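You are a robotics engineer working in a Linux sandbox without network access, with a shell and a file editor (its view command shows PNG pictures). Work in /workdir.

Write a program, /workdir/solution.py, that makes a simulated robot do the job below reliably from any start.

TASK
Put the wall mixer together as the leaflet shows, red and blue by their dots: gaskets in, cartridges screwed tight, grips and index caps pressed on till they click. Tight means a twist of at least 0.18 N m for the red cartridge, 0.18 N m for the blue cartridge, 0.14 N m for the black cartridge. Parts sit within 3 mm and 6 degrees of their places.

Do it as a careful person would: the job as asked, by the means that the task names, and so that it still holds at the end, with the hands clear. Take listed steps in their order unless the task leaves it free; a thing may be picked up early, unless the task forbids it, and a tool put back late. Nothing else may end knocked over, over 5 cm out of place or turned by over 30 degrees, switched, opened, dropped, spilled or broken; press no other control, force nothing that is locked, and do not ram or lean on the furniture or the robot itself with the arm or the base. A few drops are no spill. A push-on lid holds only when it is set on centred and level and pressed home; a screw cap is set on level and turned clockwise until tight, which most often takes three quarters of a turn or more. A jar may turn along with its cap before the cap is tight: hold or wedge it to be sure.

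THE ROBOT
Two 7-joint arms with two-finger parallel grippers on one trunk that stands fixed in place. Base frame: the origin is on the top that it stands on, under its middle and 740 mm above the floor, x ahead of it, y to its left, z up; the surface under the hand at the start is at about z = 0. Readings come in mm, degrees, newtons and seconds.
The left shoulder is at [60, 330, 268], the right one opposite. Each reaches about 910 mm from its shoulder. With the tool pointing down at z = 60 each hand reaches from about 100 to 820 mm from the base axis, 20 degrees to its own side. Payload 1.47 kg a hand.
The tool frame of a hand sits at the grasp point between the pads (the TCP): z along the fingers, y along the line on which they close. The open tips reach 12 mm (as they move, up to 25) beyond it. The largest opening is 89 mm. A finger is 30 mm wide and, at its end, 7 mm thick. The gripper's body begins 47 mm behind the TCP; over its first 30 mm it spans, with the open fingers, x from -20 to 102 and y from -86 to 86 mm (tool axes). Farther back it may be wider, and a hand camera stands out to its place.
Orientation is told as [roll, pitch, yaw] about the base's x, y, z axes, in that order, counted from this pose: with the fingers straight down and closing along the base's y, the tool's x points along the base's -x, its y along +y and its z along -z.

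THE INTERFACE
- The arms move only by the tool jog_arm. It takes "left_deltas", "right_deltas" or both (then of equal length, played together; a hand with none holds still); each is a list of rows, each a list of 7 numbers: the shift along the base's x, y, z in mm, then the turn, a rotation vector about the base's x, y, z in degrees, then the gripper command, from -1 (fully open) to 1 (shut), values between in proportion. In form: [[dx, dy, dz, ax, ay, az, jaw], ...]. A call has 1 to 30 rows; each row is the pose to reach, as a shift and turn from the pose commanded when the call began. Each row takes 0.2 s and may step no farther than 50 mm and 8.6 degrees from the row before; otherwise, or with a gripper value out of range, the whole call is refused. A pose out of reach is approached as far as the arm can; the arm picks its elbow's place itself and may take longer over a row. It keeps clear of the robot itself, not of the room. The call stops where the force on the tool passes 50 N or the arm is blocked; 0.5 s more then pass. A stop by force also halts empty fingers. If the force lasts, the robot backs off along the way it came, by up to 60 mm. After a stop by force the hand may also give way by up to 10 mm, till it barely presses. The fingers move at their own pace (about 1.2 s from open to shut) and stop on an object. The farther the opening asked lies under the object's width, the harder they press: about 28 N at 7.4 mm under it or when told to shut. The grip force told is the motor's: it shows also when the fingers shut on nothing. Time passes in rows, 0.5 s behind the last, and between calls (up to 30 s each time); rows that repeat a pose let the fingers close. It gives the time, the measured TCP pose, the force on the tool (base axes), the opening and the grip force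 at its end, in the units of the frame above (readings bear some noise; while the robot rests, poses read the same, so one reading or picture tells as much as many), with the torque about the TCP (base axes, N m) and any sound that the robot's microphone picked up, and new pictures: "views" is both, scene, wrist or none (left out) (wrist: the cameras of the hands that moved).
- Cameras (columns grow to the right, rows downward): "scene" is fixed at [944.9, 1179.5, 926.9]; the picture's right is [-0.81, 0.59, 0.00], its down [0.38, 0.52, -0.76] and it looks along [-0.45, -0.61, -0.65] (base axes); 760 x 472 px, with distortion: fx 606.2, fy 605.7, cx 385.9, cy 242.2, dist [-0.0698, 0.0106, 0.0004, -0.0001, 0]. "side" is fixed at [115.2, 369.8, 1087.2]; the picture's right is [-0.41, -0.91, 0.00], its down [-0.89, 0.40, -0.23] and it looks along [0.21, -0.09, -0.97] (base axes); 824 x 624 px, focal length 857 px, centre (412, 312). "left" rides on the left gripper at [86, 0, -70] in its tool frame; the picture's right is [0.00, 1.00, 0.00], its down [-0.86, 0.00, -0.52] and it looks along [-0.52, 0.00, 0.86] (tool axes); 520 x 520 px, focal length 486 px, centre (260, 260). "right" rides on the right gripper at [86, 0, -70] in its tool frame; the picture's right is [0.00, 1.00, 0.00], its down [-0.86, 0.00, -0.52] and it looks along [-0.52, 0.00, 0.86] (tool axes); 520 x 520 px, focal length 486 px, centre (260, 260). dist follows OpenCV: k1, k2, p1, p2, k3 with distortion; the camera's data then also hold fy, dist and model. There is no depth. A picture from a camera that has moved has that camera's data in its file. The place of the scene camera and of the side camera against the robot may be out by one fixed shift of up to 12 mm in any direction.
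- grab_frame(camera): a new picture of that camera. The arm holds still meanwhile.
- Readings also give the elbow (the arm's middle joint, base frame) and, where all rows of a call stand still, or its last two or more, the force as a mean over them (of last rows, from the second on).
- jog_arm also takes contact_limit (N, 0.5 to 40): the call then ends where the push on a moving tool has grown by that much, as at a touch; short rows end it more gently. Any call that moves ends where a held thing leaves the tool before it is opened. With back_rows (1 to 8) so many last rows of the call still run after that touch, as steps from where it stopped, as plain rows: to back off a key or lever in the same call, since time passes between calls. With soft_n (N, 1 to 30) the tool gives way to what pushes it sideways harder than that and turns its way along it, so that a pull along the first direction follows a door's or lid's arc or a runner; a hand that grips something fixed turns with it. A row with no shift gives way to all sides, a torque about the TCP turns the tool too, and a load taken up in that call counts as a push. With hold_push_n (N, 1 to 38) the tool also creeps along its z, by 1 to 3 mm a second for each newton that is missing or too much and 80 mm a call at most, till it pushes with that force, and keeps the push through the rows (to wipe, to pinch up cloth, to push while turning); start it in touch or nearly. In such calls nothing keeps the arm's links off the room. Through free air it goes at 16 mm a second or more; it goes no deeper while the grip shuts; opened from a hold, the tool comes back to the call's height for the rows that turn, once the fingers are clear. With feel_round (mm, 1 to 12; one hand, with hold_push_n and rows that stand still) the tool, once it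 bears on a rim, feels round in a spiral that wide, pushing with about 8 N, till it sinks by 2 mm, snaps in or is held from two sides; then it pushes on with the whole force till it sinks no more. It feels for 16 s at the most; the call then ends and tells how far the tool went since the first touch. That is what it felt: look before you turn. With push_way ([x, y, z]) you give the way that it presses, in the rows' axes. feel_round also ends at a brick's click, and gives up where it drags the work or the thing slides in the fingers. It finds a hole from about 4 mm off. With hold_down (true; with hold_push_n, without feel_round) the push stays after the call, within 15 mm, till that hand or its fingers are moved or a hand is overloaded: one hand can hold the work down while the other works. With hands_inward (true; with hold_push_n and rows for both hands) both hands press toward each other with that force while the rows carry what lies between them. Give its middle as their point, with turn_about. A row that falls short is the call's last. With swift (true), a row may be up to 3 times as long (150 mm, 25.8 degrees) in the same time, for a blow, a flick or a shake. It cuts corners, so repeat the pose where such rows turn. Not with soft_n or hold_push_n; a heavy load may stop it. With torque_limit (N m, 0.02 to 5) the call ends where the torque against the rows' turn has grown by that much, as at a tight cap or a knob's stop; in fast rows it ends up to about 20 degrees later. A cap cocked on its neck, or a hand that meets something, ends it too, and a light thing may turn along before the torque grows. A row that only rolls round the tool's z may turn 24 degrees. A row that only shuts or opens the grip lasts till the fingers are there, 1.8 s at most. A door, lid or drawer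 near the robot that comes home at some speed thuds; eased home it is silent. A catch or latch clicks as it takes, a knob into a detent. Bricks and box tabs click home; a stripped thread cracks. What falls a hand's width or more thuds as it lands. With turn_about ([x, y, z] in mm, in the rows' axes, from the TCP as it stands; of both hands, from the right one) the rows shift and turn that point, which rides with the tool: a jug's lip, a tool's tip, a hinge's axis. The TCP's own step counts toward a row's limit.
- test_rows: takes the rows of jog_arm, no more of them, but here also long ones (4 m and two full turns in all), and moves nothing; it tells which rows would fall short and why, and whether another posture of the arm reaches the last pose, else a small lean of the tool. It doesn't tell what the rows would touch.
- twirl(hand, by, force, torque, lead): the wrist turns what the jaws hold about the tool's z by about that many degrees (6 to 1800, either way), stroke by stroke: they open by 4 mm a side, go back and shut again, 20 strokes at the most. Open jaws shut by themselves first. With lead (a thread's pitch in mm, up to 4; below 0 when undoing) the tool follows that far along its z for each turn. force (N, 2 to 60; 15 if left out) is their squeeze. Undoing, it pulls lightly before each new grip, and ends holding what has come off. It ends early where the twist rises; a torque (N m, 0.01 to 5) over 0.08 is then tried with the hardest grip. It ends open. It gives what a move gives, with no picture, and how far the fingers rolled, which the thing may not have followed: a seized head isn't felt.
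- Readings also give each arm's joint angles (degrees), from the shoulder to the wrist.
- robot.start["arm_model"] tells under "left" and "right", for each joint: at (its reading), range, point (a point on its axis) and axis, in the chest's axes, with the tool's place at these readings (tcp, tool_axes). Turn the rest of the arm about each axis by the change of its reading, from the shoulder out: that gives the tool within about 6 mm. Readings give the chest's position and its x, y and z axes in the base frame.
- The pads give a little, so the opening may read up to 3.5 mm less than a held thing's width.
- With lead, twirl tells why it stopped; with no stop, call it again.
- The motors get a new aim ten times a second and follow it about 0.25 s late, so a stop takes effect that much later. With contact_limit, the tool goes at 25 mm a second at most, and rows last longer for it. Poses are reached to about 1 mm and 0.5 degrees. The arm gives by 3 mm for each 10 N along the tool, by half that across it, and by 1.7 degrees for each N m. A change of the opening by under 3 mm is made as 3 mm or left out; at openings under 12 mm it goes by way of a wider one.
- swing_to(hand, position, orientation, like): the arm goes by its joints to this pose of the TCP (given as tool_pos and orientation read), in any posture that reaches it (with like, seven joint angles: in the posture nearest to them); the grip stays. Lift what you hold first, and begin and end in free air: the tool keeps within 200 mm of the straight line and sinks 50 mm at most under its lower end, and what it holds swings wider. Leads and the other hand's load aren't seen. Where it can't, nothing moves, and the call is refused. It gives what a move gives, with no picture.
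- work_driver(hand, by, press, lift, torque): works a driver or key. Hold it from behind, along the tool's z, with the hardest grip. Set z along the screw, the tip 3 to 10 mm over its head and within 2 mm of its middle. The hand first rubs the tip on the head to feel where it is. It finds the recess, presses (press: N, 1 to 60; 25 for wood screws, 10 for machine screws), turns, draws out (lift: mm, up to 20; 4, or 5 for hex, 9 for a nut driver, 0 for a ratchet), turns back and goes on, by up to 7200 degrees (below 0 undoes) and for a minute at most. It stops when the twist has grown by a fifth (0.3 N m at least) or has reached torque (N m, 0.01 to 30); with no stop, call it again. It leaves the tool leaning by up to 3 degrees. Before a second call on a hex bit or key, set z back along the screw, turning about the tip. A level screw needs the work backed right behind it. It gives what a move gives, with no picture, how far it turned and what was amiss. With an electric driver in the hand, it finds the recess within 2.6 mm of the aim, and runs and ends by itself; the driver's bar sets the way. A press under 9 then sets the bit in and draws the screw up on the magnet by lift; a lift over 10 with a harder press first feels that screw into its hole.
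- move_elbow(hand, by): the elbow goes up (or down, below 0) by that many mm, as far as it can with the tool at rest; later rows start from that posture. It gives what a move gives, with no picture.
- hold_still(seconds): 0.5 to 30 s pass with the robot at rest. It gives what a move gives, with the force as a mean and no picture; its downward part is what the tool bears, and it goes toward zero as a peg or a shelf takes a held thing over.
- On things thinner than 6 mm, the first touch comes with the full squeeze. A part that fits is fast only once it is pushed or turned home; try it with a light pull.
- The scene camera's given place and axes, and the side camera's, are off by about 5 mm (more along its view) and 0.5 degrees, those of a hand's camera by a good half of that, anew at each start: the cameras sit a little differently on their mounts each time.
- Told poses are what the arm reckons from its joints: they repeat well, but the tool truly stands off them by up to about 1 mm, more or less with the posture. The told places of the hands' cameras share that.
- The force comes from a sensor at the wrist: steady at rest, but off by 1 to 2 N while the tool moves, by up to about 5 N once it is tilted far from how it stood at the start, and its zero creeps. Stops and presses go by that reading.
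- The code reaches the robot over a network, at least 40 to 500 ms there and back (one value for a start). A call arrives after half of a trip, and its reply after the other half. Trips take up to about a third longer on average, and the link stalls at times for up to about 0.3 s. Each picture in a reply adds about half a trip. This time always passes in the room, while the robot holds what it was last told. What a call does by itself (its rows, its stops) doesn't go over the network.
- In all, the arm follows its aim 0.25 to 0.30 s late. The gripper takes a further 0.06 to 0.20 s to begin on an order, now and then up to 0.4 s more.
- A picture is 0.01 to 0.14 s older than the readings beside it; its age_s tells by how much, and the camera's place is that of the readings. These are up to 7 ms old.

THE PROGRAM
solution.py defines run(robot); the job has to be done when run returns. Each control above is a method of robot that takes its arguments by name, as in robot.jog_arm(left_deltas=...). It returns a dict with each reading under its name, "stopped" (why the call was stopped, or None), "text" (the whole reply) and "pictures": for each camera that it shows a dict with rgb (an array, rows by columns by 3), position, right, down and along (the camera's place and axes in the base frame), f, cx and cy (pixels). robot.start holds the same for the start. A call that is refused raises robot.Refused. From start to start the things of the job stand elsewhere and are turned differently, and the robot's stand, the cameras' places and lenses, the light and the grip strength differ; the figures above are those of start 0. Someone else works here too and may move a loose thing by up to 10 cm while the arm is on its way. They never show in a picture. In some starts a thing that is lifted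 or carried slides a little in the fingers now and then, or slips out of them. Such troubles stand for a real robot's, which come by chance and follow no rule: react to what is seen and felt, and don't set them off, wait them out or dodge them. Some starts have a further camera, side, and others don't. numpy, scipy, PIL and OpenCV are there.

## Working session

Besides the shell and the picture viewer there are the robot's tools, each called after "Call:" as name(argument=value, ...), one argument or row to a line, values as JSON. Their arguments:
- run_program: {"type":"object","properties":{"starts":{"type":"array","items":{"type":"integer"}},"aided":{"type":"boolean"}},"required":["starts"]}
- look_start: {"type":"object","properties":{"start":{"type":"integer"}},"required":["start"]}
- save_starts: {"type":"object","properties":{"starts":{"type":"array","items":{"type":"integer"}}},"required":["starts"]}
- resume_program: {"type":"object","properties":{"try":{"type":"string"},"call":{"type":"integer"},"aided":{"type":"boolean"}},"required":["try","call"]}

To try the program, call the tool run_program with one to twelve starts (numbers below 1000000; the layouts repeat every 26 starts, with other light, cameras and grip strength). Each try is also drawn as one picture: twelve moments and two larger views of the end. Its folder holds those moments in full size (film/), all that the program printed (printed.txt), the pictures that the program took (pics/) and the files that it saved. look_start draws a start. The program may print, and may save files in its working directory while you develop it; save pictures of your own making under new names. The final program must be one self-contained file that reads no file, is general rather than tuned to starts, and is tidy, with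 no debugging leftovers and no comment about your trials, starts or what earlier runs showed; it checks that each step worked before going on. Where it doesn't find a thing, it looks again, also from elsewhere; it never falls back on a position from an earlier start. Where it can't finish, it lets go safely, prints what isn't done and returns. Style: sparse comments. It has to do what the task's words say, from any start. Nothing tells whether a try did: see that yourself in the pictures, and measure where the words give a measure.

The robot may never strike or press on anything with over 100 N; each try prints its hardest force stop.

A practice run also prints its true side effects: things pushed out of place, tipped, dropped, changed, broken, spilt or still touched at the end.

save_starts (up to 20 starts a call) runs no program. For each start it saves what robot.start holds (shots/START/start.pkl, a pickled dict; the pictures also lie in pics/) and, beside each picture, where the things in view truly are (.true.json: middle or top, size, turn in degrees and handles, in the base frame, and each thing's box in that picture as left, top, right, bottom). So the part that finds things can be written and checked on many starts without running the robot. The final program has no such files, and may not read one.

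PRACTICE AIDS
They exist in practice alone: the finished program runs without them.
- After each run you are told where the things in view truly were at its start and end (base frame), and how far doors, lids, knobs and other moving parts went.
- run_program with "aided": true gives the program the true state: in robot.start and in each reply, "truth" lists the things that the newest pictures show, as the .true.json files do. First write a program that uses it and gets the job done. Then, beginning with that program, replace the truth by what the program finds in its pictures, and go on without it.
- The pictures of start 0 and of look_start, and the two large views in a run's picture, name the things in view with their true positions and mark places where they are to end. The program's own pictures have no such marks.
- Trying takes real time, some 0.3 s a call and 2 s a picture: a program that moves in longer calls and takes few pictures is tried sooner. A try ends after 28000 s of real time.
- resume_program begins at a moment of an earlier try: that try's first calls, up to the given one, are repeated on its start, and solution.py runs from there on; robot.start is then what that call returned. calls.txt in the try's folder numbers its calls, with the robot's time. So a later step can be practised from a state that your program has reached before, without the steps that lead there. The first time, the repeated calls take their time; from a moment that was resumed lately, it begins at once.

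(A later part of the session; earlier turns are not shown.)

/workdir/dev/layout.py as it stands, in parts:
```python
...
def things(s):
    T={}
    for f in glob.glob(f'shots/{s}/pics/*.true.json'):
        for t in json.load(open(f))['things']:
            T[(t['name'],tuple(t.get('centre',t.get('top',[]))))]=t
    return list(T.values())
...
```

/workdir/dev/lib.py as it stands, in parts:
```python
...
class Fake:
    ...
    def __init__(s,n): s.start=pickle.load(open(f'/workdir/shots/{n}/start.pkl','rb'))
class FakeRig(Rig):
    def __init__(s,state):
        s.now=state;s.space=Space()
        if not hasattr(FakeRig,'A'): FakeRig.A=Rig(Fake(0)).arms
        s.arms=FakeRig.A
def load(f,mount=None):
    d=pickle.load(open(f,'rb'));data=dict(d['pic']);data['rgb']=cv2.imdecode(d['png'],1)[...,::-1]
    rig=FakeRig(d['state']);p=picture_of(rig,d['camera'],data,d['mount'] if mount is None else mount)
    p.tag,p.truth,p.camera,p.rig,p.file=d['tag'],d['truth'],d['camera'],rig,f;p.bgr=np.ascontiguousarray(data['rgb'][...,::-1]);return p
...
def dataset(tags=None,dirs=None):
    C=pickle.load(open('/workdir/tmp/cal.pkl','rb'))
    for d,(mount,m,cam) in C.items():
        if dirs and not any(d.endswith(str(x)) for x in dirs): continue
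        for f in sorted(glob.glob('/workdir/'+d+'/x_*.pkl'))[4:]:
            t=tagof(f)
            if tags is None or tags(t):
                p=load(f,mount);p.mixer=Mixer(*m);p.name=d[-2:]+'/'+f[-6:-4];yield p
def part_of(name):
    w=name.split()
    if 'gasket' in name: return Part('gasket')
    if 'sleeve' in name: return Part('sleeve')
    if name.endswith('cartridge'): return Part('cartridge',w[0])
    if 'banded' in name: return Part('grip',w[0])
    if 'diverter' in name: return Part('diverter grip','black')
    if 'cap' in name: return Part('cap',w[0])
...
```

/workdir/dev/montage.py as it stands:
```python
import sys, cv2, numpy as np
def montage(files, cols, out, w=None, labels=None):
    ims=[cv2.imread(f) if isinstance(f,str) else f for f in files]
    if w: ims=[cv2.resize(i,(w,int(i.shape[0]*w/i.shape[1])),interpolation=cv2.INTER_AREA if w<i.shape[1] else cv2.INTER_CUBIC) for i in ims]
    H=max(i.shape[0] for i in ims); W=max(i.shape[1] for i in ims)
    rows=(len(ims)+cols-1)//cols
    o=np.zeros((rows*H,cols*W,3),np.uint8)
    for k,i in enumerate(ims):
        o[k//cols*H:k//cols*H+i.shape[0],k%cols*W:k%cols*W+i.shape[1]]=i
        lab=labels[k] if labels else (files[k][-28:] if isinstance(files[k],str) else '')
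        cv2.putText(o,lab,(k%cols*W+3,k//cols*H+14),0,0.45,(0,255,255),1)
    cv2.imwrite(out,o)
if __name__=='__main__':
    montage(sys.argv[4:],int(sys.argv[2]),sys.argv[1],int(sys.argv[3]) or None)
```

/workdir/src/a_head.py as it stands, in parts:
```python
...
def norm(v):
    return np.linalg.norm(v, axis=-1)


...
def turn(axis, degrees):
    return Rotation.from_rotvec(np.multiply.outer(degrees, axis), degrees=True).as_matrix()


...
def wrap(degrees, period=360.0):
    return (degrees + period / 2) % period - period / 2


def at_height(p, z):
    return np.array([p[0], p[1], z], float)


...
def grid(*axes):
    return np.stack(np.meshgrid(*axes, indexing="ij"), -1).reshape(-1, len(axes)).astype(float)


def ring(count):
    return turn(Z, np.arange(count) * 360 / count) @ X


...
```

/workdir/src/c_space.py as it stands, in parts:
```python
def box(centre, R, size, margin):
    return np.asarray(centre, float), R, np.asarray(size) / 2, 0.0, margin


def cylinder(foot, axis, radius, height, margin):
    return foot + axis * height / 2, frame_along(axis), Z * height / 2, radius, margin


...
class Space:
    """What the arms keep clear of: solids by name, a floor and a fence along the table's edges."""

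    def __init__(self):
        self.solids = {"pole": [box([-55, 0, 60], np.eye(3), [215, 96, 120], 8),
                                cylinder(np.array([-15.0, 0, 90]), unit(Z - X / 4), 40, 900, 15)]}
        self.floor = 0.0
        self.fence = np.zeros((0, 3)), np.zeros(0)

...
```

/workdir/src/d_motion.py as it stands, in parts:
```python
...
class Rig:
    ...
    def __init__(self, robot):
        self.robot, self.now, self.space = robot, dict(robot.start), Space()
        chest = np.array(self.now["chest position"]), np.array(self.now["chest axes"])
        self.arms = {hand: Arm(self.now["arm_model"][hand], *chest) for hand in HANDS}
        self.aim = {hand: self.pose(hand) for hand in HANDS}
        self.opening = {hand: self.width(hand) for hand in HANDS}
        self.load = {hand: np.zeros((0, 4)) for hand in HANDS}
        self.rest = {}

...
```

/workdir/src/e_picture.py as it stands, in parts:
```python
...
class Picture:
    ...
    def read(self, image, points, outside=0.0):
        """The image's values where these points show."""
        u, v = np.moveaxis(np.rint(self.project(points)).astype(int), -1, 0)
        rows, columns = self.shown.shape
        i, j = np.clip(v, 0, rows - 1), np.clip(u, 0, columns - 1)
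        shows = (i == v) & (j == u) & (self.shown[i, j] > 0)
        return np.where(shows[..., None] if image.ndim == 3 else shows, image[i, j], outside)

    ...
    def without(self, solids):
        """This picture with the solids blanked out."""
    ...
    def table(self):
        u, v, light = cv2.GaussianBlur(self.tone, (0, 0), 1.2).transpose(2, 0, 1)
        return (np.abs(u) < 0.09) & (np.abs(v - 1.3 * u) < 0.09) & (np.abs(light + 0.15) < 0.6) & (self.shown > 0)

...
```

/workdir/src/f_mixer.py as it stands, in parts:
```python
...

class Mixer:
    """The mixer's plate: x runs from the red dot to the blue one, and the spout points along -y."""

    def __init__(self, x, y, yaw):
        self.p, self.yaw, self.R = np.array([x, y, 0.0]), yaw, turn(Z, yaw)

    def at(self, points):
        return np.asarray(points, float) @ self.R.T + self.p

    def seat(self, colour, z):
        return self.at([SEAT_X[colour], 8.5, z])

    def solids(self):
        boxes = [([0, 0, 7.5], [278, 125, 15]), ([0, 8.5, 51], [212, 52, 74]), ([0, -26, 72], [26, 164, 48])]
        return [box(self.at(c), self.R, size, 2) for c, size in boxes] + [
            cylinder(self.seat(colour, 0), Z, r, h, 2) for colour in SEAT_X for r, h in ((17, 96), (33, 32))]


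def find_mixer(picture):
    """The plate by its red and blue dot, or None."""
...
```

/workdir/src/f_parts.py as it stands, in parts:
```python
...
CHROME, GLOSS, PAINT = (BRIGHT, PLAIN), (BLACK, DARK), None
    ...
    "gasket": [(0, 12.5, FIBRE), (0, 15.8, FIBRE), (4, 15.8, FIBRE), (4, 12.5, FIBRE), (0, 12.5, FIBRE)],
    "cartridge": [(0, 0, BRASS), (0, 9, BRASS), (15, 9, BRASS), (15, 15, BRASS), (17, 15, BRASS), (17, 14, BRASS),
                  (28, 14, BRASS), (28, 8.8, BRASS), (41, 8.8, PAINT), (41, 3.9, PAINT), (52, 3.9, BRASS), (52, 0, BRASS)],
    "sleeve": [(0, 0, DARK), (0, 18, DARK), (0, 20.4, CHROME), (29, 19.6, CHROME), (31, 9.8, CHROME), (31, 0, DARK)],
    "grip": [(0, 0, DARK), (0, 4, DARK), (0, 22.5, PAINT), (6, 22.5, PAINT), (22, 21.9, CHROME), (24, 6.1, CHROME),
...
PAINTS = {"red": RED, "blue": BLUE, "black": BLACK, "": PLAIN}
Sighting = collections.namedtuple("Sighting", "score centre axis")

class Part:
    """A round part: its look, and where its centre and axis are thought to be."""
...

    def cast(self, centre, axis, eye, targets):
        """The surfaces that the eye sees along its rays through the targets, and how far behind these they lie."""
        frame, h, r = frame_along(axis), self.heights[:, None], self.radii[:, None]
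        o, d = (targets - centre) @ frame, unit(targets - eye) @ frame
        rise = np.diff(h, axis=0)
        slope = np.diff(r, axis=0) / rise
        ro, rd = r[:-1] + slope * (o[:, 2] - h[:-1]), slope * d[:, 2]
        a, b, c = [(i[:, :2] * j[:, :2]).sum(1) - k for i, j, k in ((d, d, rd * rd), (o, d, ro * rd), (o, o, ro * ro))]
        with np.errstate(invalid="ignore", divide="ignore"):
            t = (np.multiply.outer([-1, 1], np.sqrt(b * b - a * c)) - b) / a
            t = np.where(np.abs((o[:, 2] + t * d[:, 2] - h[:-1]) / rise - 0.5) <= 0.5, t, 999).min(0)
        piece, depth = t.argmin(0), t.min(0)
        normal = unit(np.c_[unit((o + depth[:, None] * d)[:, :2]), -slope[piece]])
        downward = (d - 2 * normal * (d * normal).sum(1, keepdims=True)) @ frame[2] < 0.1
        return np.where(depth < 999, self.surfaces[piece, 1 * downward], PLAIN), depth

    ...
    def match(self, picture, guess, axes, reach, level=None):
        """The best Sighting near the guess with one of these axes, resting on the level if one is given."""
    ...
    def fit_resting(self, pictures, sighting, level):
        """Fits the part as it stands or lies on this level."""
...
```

View /workdir/tmp/m.png

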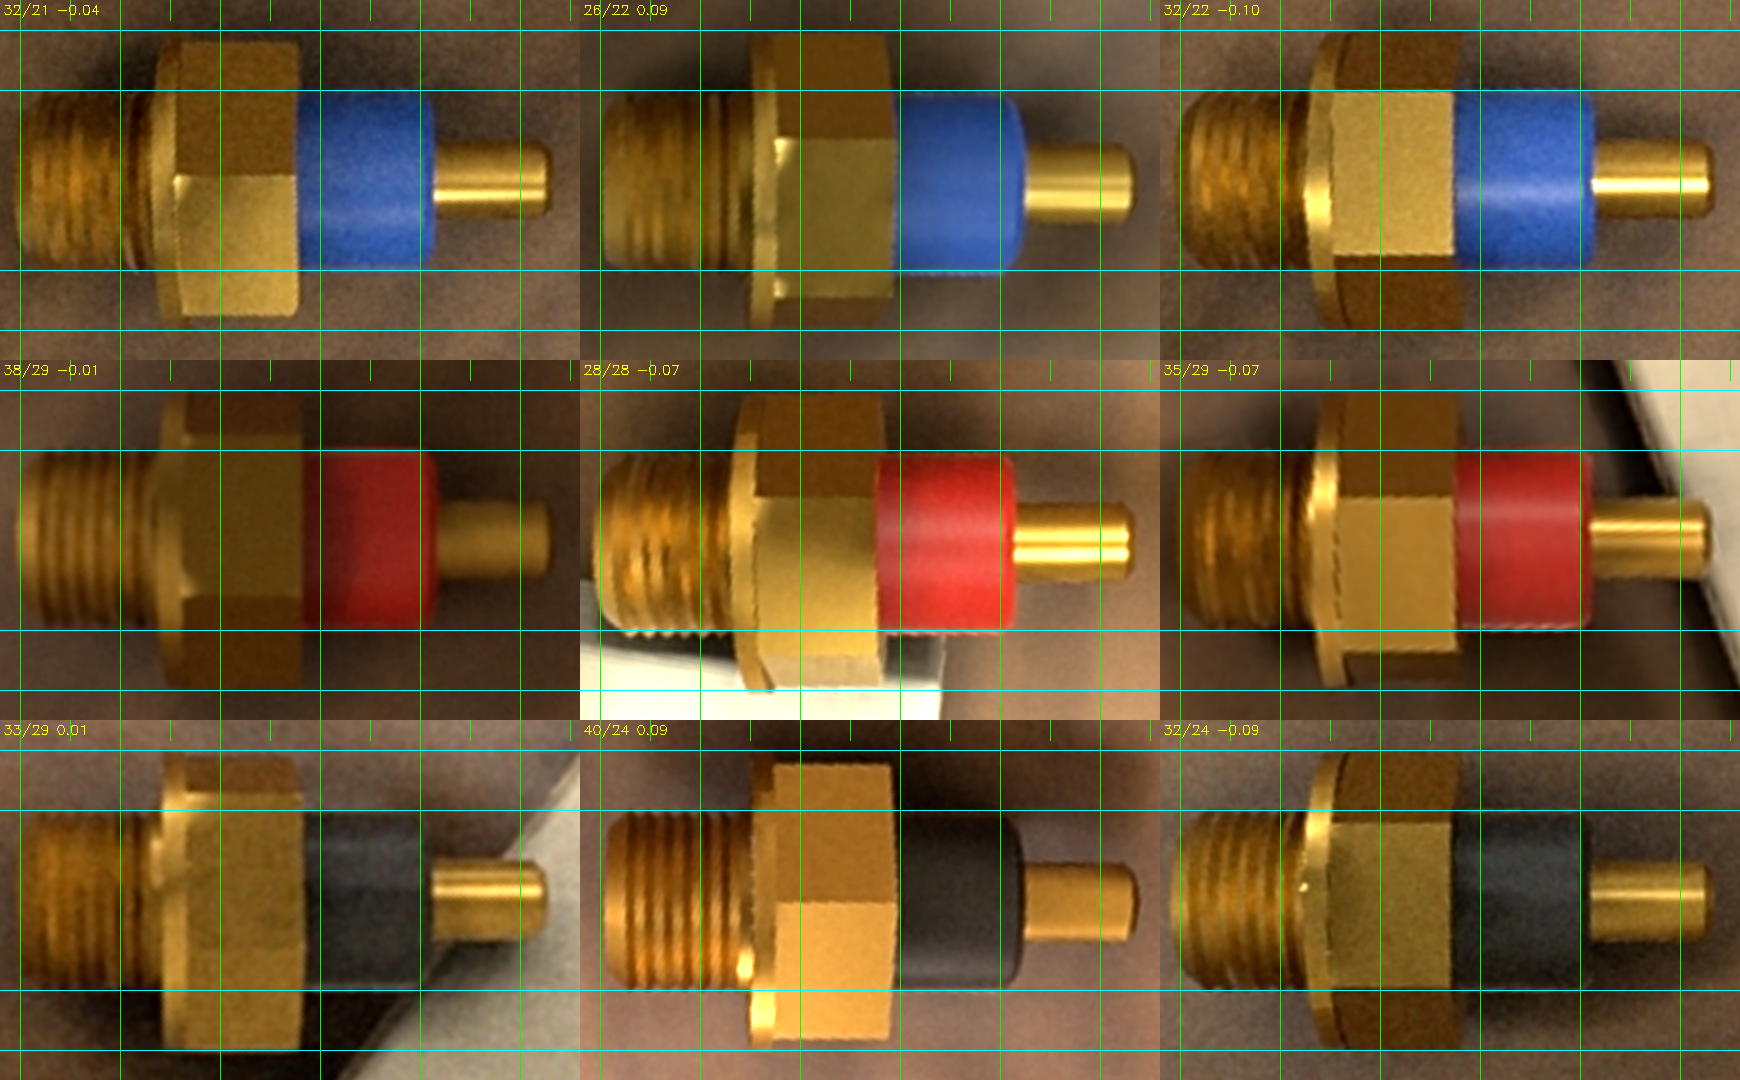

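```bash
cd /workdir && python3 - <<'EOF'
s=open('/workdir/src/f_parts.py').read()
a=s.index('    "cartridge": [');b=s.index('    "sleeve"')
s=s[:a]+'''    "cartridge": [(0, 0, BRASS), (0, 6.8, BRASS), (2, 8.8, BRASS), (14, 8.8, BRASS), (14, 15, BRASS), (16, 15, BRASS),
                  (27.2, 13.6, BRASS), (27.2, 8.9, BRASS), (39, 8.9, PAINT), (40, 8, PAINT), (40, 3.9, PAINT),
                  (51.8, 3.8, BRASS), (52, 0, BRASS)],
'''+s[b:]
open('/workdir/src/f_parts.py','w').write(s)
EOF
./py dev/t_close.py cartridge
cat > dev/t_cls.py <<'EOF'
from lib import *
col=np.array([[0,0,0],[0,0,255],[255,0,0],[0,220,255],[180,80,255],[255,255,255],[160,160,0],[0,50,0],[40,110,60]],float)
L=[];N=[]
for p in dataset(lambda t:t=='survey'):
    if p.name in sys.argv[1].split(','):
        im=np.uint8(np.clip(p.classes@col,0,255));im[p.shown==0]=(80,0,80);L+=[p.bgr,im];N+=[p.name]*2
montage(L,4,'tmp/m.png',420,N)
EOF
./py dev/t_cls.py 26/05,26/06,29/05,39/11,40/05,28/12
```

```text
cartridgeL 50
  mean [ 0.72  0.81 -0.51 -0.18  0.77  0.49  6.63  0.52 -0.31  0.12  0.03]
  sd   [ 0.1   0.08  0.74  0.68  0.59  0.29 55.5   1.06  0.73  0.01  0.01]
  min  [   0.5     0.63   -2.27   -2.37    0.12   -0.51 -179.85   -3.78   -1.96    0.1     0.02]
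  max  [  0.89   0.94   1.28   1.57   3.26   0.83 179.44   2.08   1.21   0.14   0.07]
cartridge 10
  mean [ 0.58  0.79  0.2  -0.1   0.69  0.    0.    0.    0.    0.01  0.02]
  sd   [0.13 0.06 0.3  0.51 0.15 0.   0.   0.   0.   0.   0.  ]
  min  [ 0.47  0.7  -0.2  -0.87  0.54  0.    0.    0.    0.    0.01  0.02]
  max  [0.85 0.89 0.81 0.79 1.   0.   0.   0.   0.   0.01 0.02]
```

View /workdir/tmp/m.png

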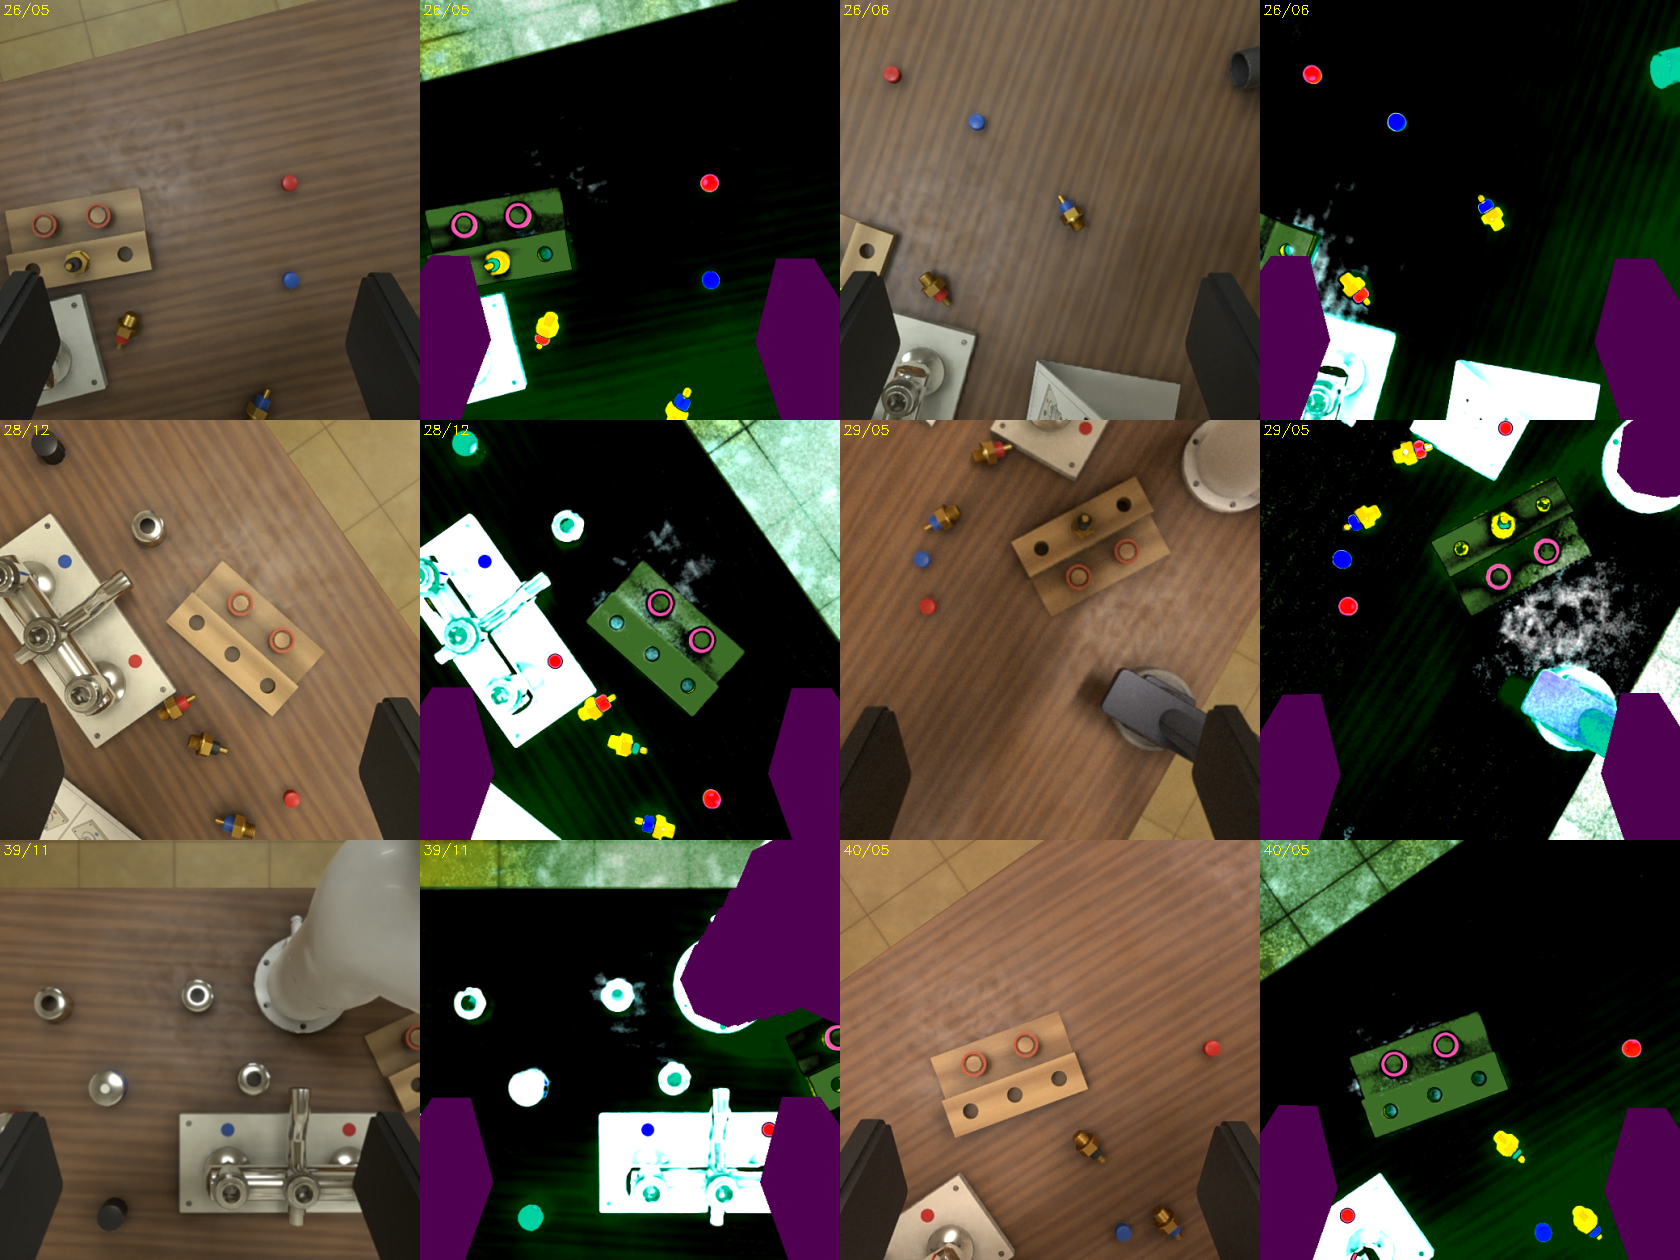

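```bash
cd /workdir && python3 - <<'EOF'
s=open('/workdir/src/c_space.py').read()
s=s.replace('''40, 900, 15)]}''','''40, 900, 15)],
                       "feet": [cylinder(at_height(arm.shoulder, 0), Z, 64, 11, 2) for arm in arms]}''').replace("def __init__(self):","def __init__(self, arms):")
open('/workdir/src/c_space.py','w').write(s)
s=open('/workdir/src/d_motion.py').read()
s=s.replace("self.robot, self.now, self.space = robot, dict(robot.start), Space()","self.robot, self.now = robot, dict(robot.start)")
s=s.replace("        self.aim = {hand","        self.space = Space(self.arms.values())\n        self.aim = {hand")
open('/workdir/src/d_motion.py','w').write(s)
s=open('/workdir/dev/lib.py').read()
s=s.replace("s.now=state;s.space=Space()","s.now=state").replace("s.arms=FakeRig.A","s.arms=FakeRig.A;s.space=Space(s.arms.values())")
open('/workdir/dev/lib.py','w').write(s)
EOF
cat > src/f_things.py <<'EOF'


# The leaflet and the block

SLOPE = turn(X, 60.5)
HOLES, PEGS = grid([-60, 0, 60], [29], [6]), grid([-35, 35], [-26], [18])


def border(half_x, half_y):
    along = np.linspace(-0.9, 0.9, 8)
    return np.vstack([grid(half_x * along, [-half_y, half_y], [0]), grid([-half_x, half_x], half_y * along, [0])])


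def fit_flat(pictures, surface, pattern, guesses, steps):
    """Places a thing so that the surface shows at the inner points of pattern(step) and not at the outer ones."""
    poses = guesses
    for step in steps:
        inner, outer = [points @ turn(Z, poses[:, 2]).transpose(0, 2, 1) + (poses * [1, 1, 0])[:, None] for points in pattern(step)]
        scores = sum(picture.read(picture.classes[..., surface], inner, 0.4).mean(1) - 0.4
                     - picture.read(picture.classes[..., surface], outer).mean(1) for picture in pictures)
        best = poses[np.argmax(scores)]
        poses = best + grid(*[np.linspace(-1, 1, 7)] * 3) * step * [1, 1, 70 / norm(pattern(0)[1][:, :2]).max()]
    return Place(*best) if scores.max() > 0.12 else None


def find_leaflet(pictures, mixer):
    def pattern(step):
        inner = np.vstack([border(210 - step, 152 - step), border(120, 90)])
        return [points @ SLOPE.T + [0, -21, 132] for points in (inner, border(210 + step, 152 + step))]

    around = grid(np.arange(-240, 241, 30), np.arange(150, 421, 30), np.arange(-40, 41, 8))
    guesses = np.c_[mixer.at(around)[:, :2], mixer.yaw + around[:, 2]]
    return fit_flat(pictures, BRIGHT, pattern, guesses, (30, 15, 6, 3))


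def leaflet_solids(place):
    return [box(place.at([0, -21, 132]), place.R @ SLOPE, [420, 304, 6], 12),
            box(place.at([0, 45, 90]), place.R, [420, 100, 180], 12), box(place.p, place.R, [420, 193, 8], 4)]


def find_block(pictures):
    def pattern(step):
        holes = (HOLES + 15 * Z)[:, None]
        inner = [border(89 - step, 24 - step) + [0, 29, 21], border(89 - step, 22 - step) + [0, -31, 6],
                 *(holes + (10 + step) * ring(10))]
        outer = [border(93 + step, 57 + step) + 10 * Z, *(holes + max(10 - step, 2) * ring(10))]
        return np.vstack(inner), np.vstack(outer)

    spots = np.vstack([picture.spots(WOOD, 110, 15, 0.12)[:2] for picture in pictures]) * [1, 1, 0]
    guesses = (spots[:, None] + grid(*[[-20, -10, 0, 10, 20]] * 2, np.arange(0, 360, 10))).reshape(-1, 3)
    return fit_flat(pictures, WOOD, pattern, guesses, (8, 6, 3, 1.5, 1.5)) if len(spots) else None


def block_solids(place):
    return [box(place.at([0, 0, 3]), place.R, [180, 108, 6], 1.5), box(place.at([0, 29, 10.5]), place.R, [180, 50, 21], 1.5),
            *(cylinder(place.at(peg * [1, 1, 0]), Z, 14, 22, 1) for peg in PEGS)]
EOF
python3 - <<'EOF'
s=open('/workdir/src/f_mixer.py').read()
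s=s.replace('''class Mixer:
    """The mixer's plate: x runs from the red dot to the blue one, and the spout points along -y."""
''','''class Place:
    """Where a thing stands on the table."""
''').replace('''    def seat(self, colour, z):''','''
class Mixer(Place):
    """The mixer's plate: x runs from the red dot to the blue one, and the spout points along -y."""

    def seat(self, colour, z):''')
open('/workdir/src/f_mixer.py','w').write(s)
EOF
cat > dev/t_things.py <<'EOF'
from lib import *
out={}
for s in (26,27,28,29,30,32,33,35,36,38,39,40):
    P=list(dataset(lambda t:t in('first','survey'),[s]));m=P[0].mixer
    T={t['name']:t for p in P for t in p.truth}
    base=sum(P[0].rig.space.solids.values(),[])+m.solids()
    ms=[find_mixer(p) for p in P];print(s,'mixer',[round(float(norm(x.p-m.p)),1) for x in ms if x],end=' ')
    Q=[p.without(base) for p in P];t0=time.time()
    L=find_leaflet(Q,m);t1=time.time();t=T['wall mixer leaflet'];print('leaf',((L.p-t['centre'])@L.R)[:2],round(wrap(L.yaw-t['yaw']),1),end=' ')
    Q=[p.without(leaflet_solids(L)) for p in Q]
    B=find_block(Q);t=T['cartridge block'];print('block',((B.p-t['centre'])@B.R)[:2],round(wrap(B.yaw-t['yaw']),1),'%.1f %.1f'%(t1-t0,time.time()-t1))
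    out[s]=[(*x.p[:2],x.yaw) for x in(L,B)]
pickle.dump(out,open('tmp/things.pkl','wb'))
EOF
./py dev/t_things.py
```

```text
26 mixer [0.6, 2.1, 1.7] leaf [-0.12 -1.13] -0.2 block [-0.65 -0.17] 0.1 0.2 1.0
27 mixer [0.5, 2.3, 2.9, 0.7, 0.7] leaf [-1.35 -0.15] -0.1 block [-0.1   0.09] -0.1 0.2 0.8
28 mixer [1.3, 1.5, 1.0] leaf [ 0.63 -2.1 ] 0.2 block [ 0.89 -1.67] 0.1 0.2 0.9
29 mixer [0.6, 2.8, 0.8, 0.3] leaf [ 1.78 -1.84] 0.6 block [-0.25  0.23] -0.2 0.2 0.8
30 mixer [0.9, 0.7, 1.2] leaf [ 2.49 -1.04] -0.6 block [0.3  0.12] 0.3 0.2 1.0
32 mixer [0.5, 4.4, 1.6, 0.7, 0.3] leaf [-0.45 -0.54] -0.3 block [-0.45 -1.17] -0.4 0.2 1.1
33 mixer [0.4, 1.1, 0.2] leaf [-0.82  0.19] 0.6 block [-0.02  0.54] 0.4 0.2 0.9
35 mixer [0.1, 3.7, 2.3, 0.8, 0.3] leaf [ 0.56 -1.66] -0.7 block [-0.51  0.24] -0.3 0.2 1.0
36 mixer [1.1, 1.1, 0.5] leaf [-2.29 -0.48] 0.7 block [-0.07 -0.54] 0.8 0.2 0.9
38 mixer [0.7, 1.7, 1.4] leaf [ 3.07 -0.22] -0.5 block [0.81 1.27] -0.1 0.2 0.8
39 mixer [0.5, 3.0, 2.5, 0.5, 0.8] leaf [ 0.58 -1.89] 0.6 block [-0.83  0.07] -0.2 0.2 1.2
40 mixer [1.4, 0.9, 1.1] leaf [-0.85 -1.73] 0.0 block [-0.78 -0.16] -0.8 0.2 0.9
```

```bash
cd /workdir && cat >> src/f_parts.py <<'EOF'

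    def sightings(self, pictures, block):
        """Where the pictures show such a part, standing or lying."""
        surface, diameter = {"gasket": (FIBRE, 30), "cartridge": (BRASS, 26), "cap": (PAINTS[self.colour], 20),
                             "diverter grip": (BLACK, 32)}.get(self.form, (BRIGHT, 40))
        found = []
        for picture in pictures:
            tries = [(spot, axes, 14, 0.0) for spot in picture.spots(surface, diameter, min(15, self.length / 2), 0.1)
                     for axes in ([Z], LYING)[:1 + (self.form == "cartridge")]]
            holders = {"gasket": PEGS, "cartridge": HOLES}.get(self.form, ()) if block else ()
            tries += [(block.at(p) + self.length / 2 * Z, [Z], 5, p[2]) for p in holders]
            for guess, axes, reach, level in tries:
                if not self.shows(picture, guess) or (block and not level and block.covers(guess, [85, 49])):
                    continue
                first = self.match(picture, guess, axes, reach, level)
                if first.score > 0.2 and all(norm(first.centre - s.centre) > 5 or first.axis @ s.axis < 0.9 for s in found):
                    views = [p for p in pictures if p is picture or self.shows(p, first.centre)]
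                    fitted = self.fit_resting(views, first, level)
                    looks = np.mean([self.match(p, fitted.centre, [fitted.axis], 2).score for p in views])
                    found.append(fitted._replace(score=looks * fitted.score))
                    DEBUG[id(found[-1])] = looks, fitted.score, len(views)
        return found
DEBUG={}
EOF
python3 - <<'EOF'
s=open('/workdir/src/f_parts.py').read()
s=s.replace('Sighting = coll','LYING = turn(Z, np.arange(0, 360, 20)) @ turn(Y, 100) @ Z\nSighting = coll')
s=s.replace('''    def cast(self''','''    def shows(self, picture, centre):
        return picture.read(picture.shown, centre + self.radius * ring(12)).mean() > 0.55

    def cast(self''')
open('/workdir/src/f_parts.py','w').write(s)
s=open('/workdir/src/f_mixer.py').read()
s=s.replace('''@ self.R.T + self.p
''','''@ self.R.T + self.p

    def covers(self, point, half):
        return bool((np.abs((point - self.p) @ self.R)[:2] < half).all())
''')
open('/workdir/src/f_mixer.py','w').write(s)
EOF
cat > dev/t_survey.py <<'EOF'
from lib import *
TH=pickle.load(open('tmp/things.pkl','rb'))
kinds=[Part('gasket'),Part('sleeve'),Part('diverter grip','black'),Part('cartridge','black')]+[Part(f,c) for f in('cartridge','grip','cap') for c in('red','blue')]
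good=collections.defaultdict(list);bad=collections.defaultdict(list)
for s in TH:
    P=list(dataset(lambda t:t in('first','survey'),[s]));m=P[0].mixer;L,B=[Place(*x) for x in TH[s]]
    T={(t['name'],tuple(t['centre'])):t for p in P for t in p.truth}
    Q=[p.without(sum(P[0].rig.space.solids.values(),[])+m.solids()+leaflet_solids(L)) for p in P];t0=time.time();hit=set()
    for k in kinds:
        for g in k.sightings(Q,B):
            key,t=min(T.items(),key=lambda kt:norm(g.centre-kt[1]['centre']));d=norm(g.centre-t['centre']);tp=part_of(t['name'])
            ok=d<6 and tp and tp.name==k.name and (t['tilt']>45)==(g.axis[2]<.7) and key not in hit
            if ok: hit.add(key)
            (good if ok else bad)[k.name].append((round(g.score,2),*np.round(DEBUG[id(g)],2).tolist(),s,t['name'] if d<30 and not ok else '',int(d)))
    print(s,'%.1fs'%(time.time()-t0),len(hit),'missed',[k for k in T if k not in hit and part_of(k[0])])
for k in good:
    print(k,len(good[k]),'\n   low',[tuple(map(str,x)) for x in sorted(good[k])[:4]],'\n   bad',[tuple(map(str,x)) for x in sorted(bad[k])[::-1][:4]])
EOF
./py dev/t_survey.py | tr -d "'"
```

```text
26 6.5s 13 missed []
27 6.9s 13 missed []
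28 7.5s 13 missed []
29 6.3s 13 missed []
30 5.5s 13 missed []
32 7.1s 13 missed []
33 6.9s 13 missed []
35 9.1s 13 missed []
36 4.5s 13 missed []
38 5.4s 13 missed []
39 7.6s 13 missed []
40 6.9s 13 missed []
gasket 24 
   low [(0.4, 0.89, 0.45, 3.0, 38, , 1), (0.41, 0.85, 0.48, 4.0, 38, , 0), (0.43, 0.86, 0.5, 4.0, 28, , 2), (0.43, 0.89, 0.48, 3.0, 40, , 0)] 
   bad [(0.01, 0.11, 0.08, 3.0, 26, red banded grip, 15), (0.0, 0.11, 0.03, 3.0, 30, red index cap, 23)]
sleeve 36 
   low [(0.17, 0.39, 0.44, 4.0, 29, , 1), (0.21, 0.52, 0.4, 5.0, 29, , 1), (0.23, 0.51, 0.44, 4.0, 33, , 0), (0.24, 0.43, 0.55, 2.0, 39, , 1)] 
   bad [(0.04, 0.23, 0.15, 1.0, 33, , 200), (0.04, 0.2, 0.21, 1.0, 40, , 167), (0.01, 0.1, 0.11, 4.0, 27, black diverter grip, 4)]
black diverter grip 12 
   low [(0.3, 0.85, 0.35, 6.0, 28, , 1), (0.32, 0.62, 0.51, 2.0, 40, , 1), (0.37, 0.76, 0.49, 4.0, 26, , 1), (0.44, 0.72, 0.61, 4.0, 29, , 0)] 
   bad [(0.23, 0.63, 0.36, 1.0, 33, , 175), (0.13, 0.63, 0.21, 1.0, 38, , 365), (0.13, 0.54, 0.24, 1.0, 28, , 308), (0.07, 0.68, 0.11, 1.0, 33, , 343)]
black cartridge 12 
   low [(0.13, 0.3, 0.42, 3.0, 29, , 0), (0.15, 0.37, 0.42, 4.0, 38, , 1), (0.18, 0.5, 0.36, 5.0, 28, , 1), (0.2, 0.35, 0.58, 4.0, 30, , 1)] 
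   bad [(0.02, 0.11, 0.16, 3.0, 28, red cartridge, 24), (0.01, 0.06, 0.11, 5.0, 28, red cartridge, 20)]
red cartridge 12 
   low [(0.24, 0.45, 0.53, 4.0, 33, , 0), (0.24, 0.5, 0.48, 3.0, 36, , 1), (0.25, 0.66, 0.39, 5.0, 40, , 1), (0.29, 0.66, 0.43, 5.0, 29, , 1)] 
   bad []
blue cartridge 12 
   low [(0.22, 0.45, 0.5, 3.0, 38, , 2), (0.37, 0.77, 0.48, 3.0, 40, , 1), (0.39, 0.69, 0.56, 3.0, 28, , 2), (0.39, 0.76, 0.52, 5.0, 35, , 1)] 
   bad []
red grip 12 
   low [(0.13, 0.3, 0.42, 2.0, 29, , 1), (0.14, 0.36, 0.4, 2.0, 39, , 0), (0.16, 0.4, 0.39, 4.0, 33, , 1), (0.17, 0.64, 0.27, 2.0, 26, , 3)] 
   bad [(0.08, 0.37, 0.23, 2.0, 26, chrome sleeve, 2), (0.06, 0.32, 0.19, 4.0, 28, chrome sleeve, 1), (0.05, 0.14, 0.39, 3.0, 30, blue banded grip, 1), (0.05, 0.11, 0.41, 5.0, 39, blue banded grip, 0)]
blue grip 12 
   low [(0.15, 0.53, 0.29, 4.0, 33, , 0), (0.17, 0.51, 0.34, 6.0, 40, , 0), (0.19, 0.59, 0.33, 4.0, 36, , 1), (0.2, 0.55, 0.36, 5.0, 29, , 0)] 
   bad [(0.31, 0.6, 0.52, 1.0, 40, red banded grip, 0), (0.29, 0.57, 0.5, 1.0, 30, red banded grip, 2), (0.16, 0.34, 0.48, 2.0, 36, red banded grip, 3), (0.13, 0.21, 0.61, 3.0, 35, red banded grip, 0)]
red cap 12 
   low [(0.34, 0.84, 0.4, 2.0, 29, , 0), (0.39, 0.63, 0.63, 2.0, 35, , 0), (0.45, 0.84, 0.54, 3.0, 39, , 1), (0.47, 0.86, 0.54, 2.0, 32, , 0)] 
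   bad [(0.09, 0.33, 0.27, 4.0, 32, red cartridge, 11), (0.08, 0.35, 0.22, 4.0, 28, red cartridge, 14), (0.06, 0.29, 0.2, 6.0, 30, red cartridge, 10), (0.05, 0.31, 0.15, 5.0, 26, red cartridge, 15)]
blue cap 12 
   low [(0.37, 0.94, 0.4, 4.0, 40, , 1), (0.45, 0.93, 0.48, 1.0, 30, , 2), (0.48, 0.95, 0.51, 2.0, 36, , 2), (0.52, 0.93, 0.56, 4.0, 27, , 0)] 
   bad [(0.08, 0.37, 0.22, 2.0, 36, blue cartridge, 19), (0.08, 0.35, 0.23, 3.0, 32, blue cartridge, 10), (0.08, 0.32, 0.24, 5.0, 35, blue cartridge, 11), (0.07, 0.37, 0.18, 3.0, 30, blue cartridge, 13)]
```

```bash
cd /workdir && cat dev/layout.py | head -30; cat > tmp/elb.py <<'EOF'
from lib import *
from layout import things
for s in range(16):
    T=things(s)
    T=list(T.values()) if isinstance(T,dict) else T
    e=[t for t in T if 'elbow' in t['name']]
    if not e: print(s,'no elbow');continue
    c=np.array(e[0]['centre']);print(s,c,sorted((int(norm(c-t['centre'])),t['name']) for t in T if t is not e[0])[:2])
EOF
./py tmp/elb.py 2>&1 | tail -16
```

```text
import json,glob,pickle,cv2,numpy as np,sys
sys.path.insert(0,'dev')
from montage import montage
def things(s):
    T={}
    for f in glob.glob(f'shots/{s}/pics/*.true.json'):
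        for t in json.load(open(f))['things']:
            T[(t['name'],tuple(t.get('centre',t.get('top',[]))))]=t
    return list(T.values())
if __name__=='__main__':
    ims=[]
    S=[int(a) for a in sys.argv[1:]]
    for s in S:
        d=pickle.load(open(f'shots/{s}/start.pkl','rb'))
        im=np.full((260,440,3),60,np.uint8)
        P=lambda x,y:(int(220-y/4),int(230-x/4))
        for y in(330,-330): 
            cv2.circle(im,P(60,y),16,(255,255,255),1); cv2.circle(im,P(60,y),50,(90,90,90),1);cv2.circle(im,P(60,y),175,(90,90,90),1)
        cv2.circle(im,P(0,0),10,(255,255,255),1)
        T=things(s)
        for t in T:
            n=t['name'];c=(0,0,255) if 'red' in n else (255,100,0) if 'blue' in n else (0,0,0) if 'black' in n else (200,200,200)
            x,y,_=t['centre'];a=np.radians(t['yaw']);sx,sy,_=t['size']
            if 'cartridge' in n and t['tilt']>45: sx=52
            u=np.array([np.cos(a),np.sin(a)]);v=np.array([-u[1],u[0]])
            if 'grip' in n or 'sleeve' in n or 'cap' in n or 'gasket' in n: cv2.circle(im,P(x,y),int(sx/8),c,-1 if 'grip' in n else 1)
            else: cv2.polylines(im,[np.array([P(*(np.array([x,y])+i*u*sx/2+j*v*sy/2)) for i,j in((1,1),(1,-1),(-1,-1),(-1,1))])],True,c,1)
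        for h in('left','right'): cv2.drawMarker(im,P(*d[h+'_tool_pos'][:2]),(0,255,0),0,8)
        ims.append(im)
        print(s,len(T),sorted(set(t['name'] for t in T if not any(k in t['name'] for k in('grip','sleeve','cap','gasket','cartridge')))), [(t['tilt']) for t in T if t['tilt']])
0 no elbow
1 [640. 210.  24.] [(352, 'blue index cap'), (415, 'blue cartridge')]
2 no elbow
3 no elbow
4 no elbow
5 no elbow
6 no elbow
7 no elbow
8 no elbow
9 no elbow
10 no elbow
11 no elbow
12 no elbow
13 no elbow
14 no elbow
15 no elbow
```

```bash
cd /workdir && grep -h -i "twirl" dev/e*.py | cut -c1-260; grep -h -i -B1 -A1 "rolled\|twirl" runs/00[5-9]*/printed.txt runs/01[0-5]*/printed.txt | cut -c1-330 | head -40; python3 -c "
import pickle;d=pickle.load(open('shots/0/start.pkl','rb'));print(d['arm_model']['left']['range'])"; cat dev/e10.py | cut -c1-220 | head -50
```

```text
    x.call('twirl',hand=h,by=1800,force=15,torque=0.22,lead=1.5); x.brief(h,'twirl'); r=x.snap(h,'c5')
        r=x.call('twirl',hand=h,by=1800,force=15,torque=0.22,lead=1.8); x.brief(h,'twirl'); tr(x,h,'c5','black c'); print({k:v for k,v in r.items() if not k.startswith(('left_','right_','chest','time_s','text','truth'))})
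        r=x.call('twirl',hand=h,by=1800,force=15,torque=0.25,lead=2); x.brief(h,'twirl'); tr(x,h,'a8','blue c')
        r=x.call('twirl',hand=h,by=1800,force=15,torque=0.25,lead=2); x.brief(h,'twirl'); tr(x,h,'a8','blue c')
        x.call('twirl',hand=h,by=180,force=15,torque=t,lead=1.8); x.brief(h,f'twirl {t}'); tr(x,h,'c5','black c')
twirl t 168.6 [389.0, 247.6, 128.6] [0.2, 0.6, 170.4] F [-0.3, -0.1, -0.7] T [0.01, -0.05, 0.01] w 39.4 0.1 ['fingers rolled: 10.0', 'strokes: 2', 'stopped: the twist at the wrist rose to the torque asked for']
   TRUTH [('black cartridge', [389.0, 247.0, 111.0], -101.0, 0, [85.0, 137.0])]
{'stopped': 'the twist at the wrist rose to the torque asked for', 'fingers rolled': 10.0, 'strokes': 2, 'pictures': {}}
at gasket t 237.2 [404.7, 498.7, 42.0] [0.0, 0.0, 135.1] F [0.1, -0.1, -0.3] T [0.01, 0.0, 0.02] w 44.1 0.1 []
--
   TRUTH [('blue cartridge', [445.0, 303.0, 112.0], 45.0, 0, [86.0, 138.0])]
twirl t 138.7 [444.1, 303.2, 127.0] [-0.4, -0.7, 14.7] F [-0.2, -0.3, -1.0] T [0.03, -0.03, 0.0] w 39.4 0.1 ['fingers rolled: 1020.0', 'strokes: 7']
   TRUTH [('blue cartridge', [444.0, 303.0, 112.0], 104.0, 0, [86.0, 138.0])]
twirl t 201.6 [444.0, 302.4, 128.9] [-0.6, -0.5, 24.1] F [-0.2, -0.4, -1.0] T [0.05, -0.03, 0.02] w 39.4 0.1 ['fingers rolled: 890.0', 'strokes: 6']
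   TRUTH [('blue cartridge', [444.0, 302.0, 112.0], -66.0, 0, [86.0, 138.0])]
twirl t 264.5 [443.8, 302.4, 130.3] [-0.9, -0.9, 23.9] F [0.0, -0.1, -0.6] T [0.0, -0.01, 0.01] w 39.4 0.1 ['fingers rolled: 900.0', 'strokes: 6']
   TRUTH [('blue cartridge', [444.0, 302.0, 112.0], 114.0, 0, [86.0, 138.0])]
--
   TRUTH [('blue cartridge', [334.0, 192.0, 117.0], -135.0, 0, [91.0, 143.0])]
twirl t 148.1 [333.6, 192.3, 127.4] [0.3, -0.2, 15.3] F [0.0, 0.1, -1.0] T [-0.02, 0.0, 0.01] w 39.4 0.1 ['fingers rolled: 1029.0', 'strokes: 8', 'stopped: the twist at the wrist rose to the torque asked for']
   TRUTH [('blue cartridge', [334.0, 192.0, 112.0], -136.0, 0, [86.0, 138.0])]
--
[-6.0, -18.3, 20.2, 151.1, 8.5, 46.4, 172.4] [9.1, -17.3, 5.0, 151.2, 2.2, 46.1, 65.2]
twirl 0.25 t 317.5 [389.4, 247.8, 134.1] [0.0, -0.1, -134.8] F [-0.5, -0.3, -0.7] T [0.04, -0.07, 0.01] w 39.4 0.0 ['fingers rolled: 1.0', 'strokes: 2', 'stopped: the twist at the wrist rose to the torque asked for']
   TRUTH [('black cartridge', [389.0, 247.0, 111.0], -44.0, 0, [85.0, 137.0])]
twirl 0.4 t 330.8 [389.5, 247.9, 133.9] [0.0, -0.1, -135.6] F [-0.9, -0.4, -0.4] T [0.06, -0.13, 0.02] w 39.4 0.0 ['fingers rolled: 1.0', 'strokes: 2', 'stopped: the twist at the wrist rose to the torque asked for']
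   TRUTH [('black cartridge', [389.0, 247.0, 111.0], -45.0, 0, [85.0, 137.0])]
twirl 0.6 t 344.1 [389.2, 247.7, 133.8] [0.0, -0.1, -137.3] F [-0.6, -0.2, -0.8] T [0.03, -0.1, 0.02] w 39.8 0.0 ['fingers rolled: 0.0', 'strokes: 2', 'stopped: the twist at the wrist rose to the torque asked for']
   TRUTH [('black cartridge', [389.0, 247.0, 111.0], -45.0, 0, [85.0, 137.0])]
twirl 0.9 t 354.2 [388.9, 247.7, 133.6] [-0.1, 0.3, 42.8] F [-0.4, -0.3, -0.5] T [0.04, -0.05, 0.02] w 40.6 0.0 ['fingers rolled: 180.0', 'strokes: 2']
   TRUTH [('black cartridge', [389.0, 247.0, 111.0], -45.0, 0, [85.0, 137.0])]
[[-175.0, 175.0], [-116.0, 118.0], [-175.0, 175.0], [-3.0, 181.0], [-175.0, 175.0], [-95.0, 178.0], [-175.0, 175.0]]
import pickle,time
def run(robot):
    s=robot.start
    def sw(h,p,R,show=True):
        o=Rotation.from_matrix(R@DOWN).as_euler('xyz',degrees=True)
        r=robot.swing_to(hand=h,position=[float(v) for v in p],orientation=o.tolist())
        print('swing',r['time_s'],p,o.round(2),r[h+'_tool_pos'],r[h+'_orientation'],r[h+'_joint angles'],r['stopped']);return r
    def jog(row,h='left',jaw=-1):
        r=robot.jog_arm(**{h+'_deltas':[row+[jaw]]});print(row,r['time_s'],r[h+'_tool_pos'],r[h+'_orientation']);return r
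    n=[0]
    def snap(r):
        pic=robot.grab_frame(camera='right')['pictures']['right']
        pickle.dump({'pic':pic,'state':{k:v for k,v in r.items() if k!='pictures'}},open(f'x_{n[0]:02d}.pkl','wb'));n[0]+=1
    sw('left',[350.3,100.3,300.3],pointing(150))
    jog([0]*6)
    for i in range(7): jog([.3,0,0,0,0,0])
    for i in range(7): jog([0,0,0,0,.15,0])
    jog([10.3,20.3,-30.3,0,0,0]);jog([10.3,20.3,-30.3,0,0,0]);jog([10.3,20.3,-30.3,0,0,0])
    sw('right',[350,-200,330],pointing(90,-40))
    for yaw,jaw in((180,-1),(90,-1),(90,.3),(270,.3),(180,.3)):
        sw('left',[350,100,170],pointing(yaw)); r=jog([0]*6,jaw=jaw); snap(r)
```

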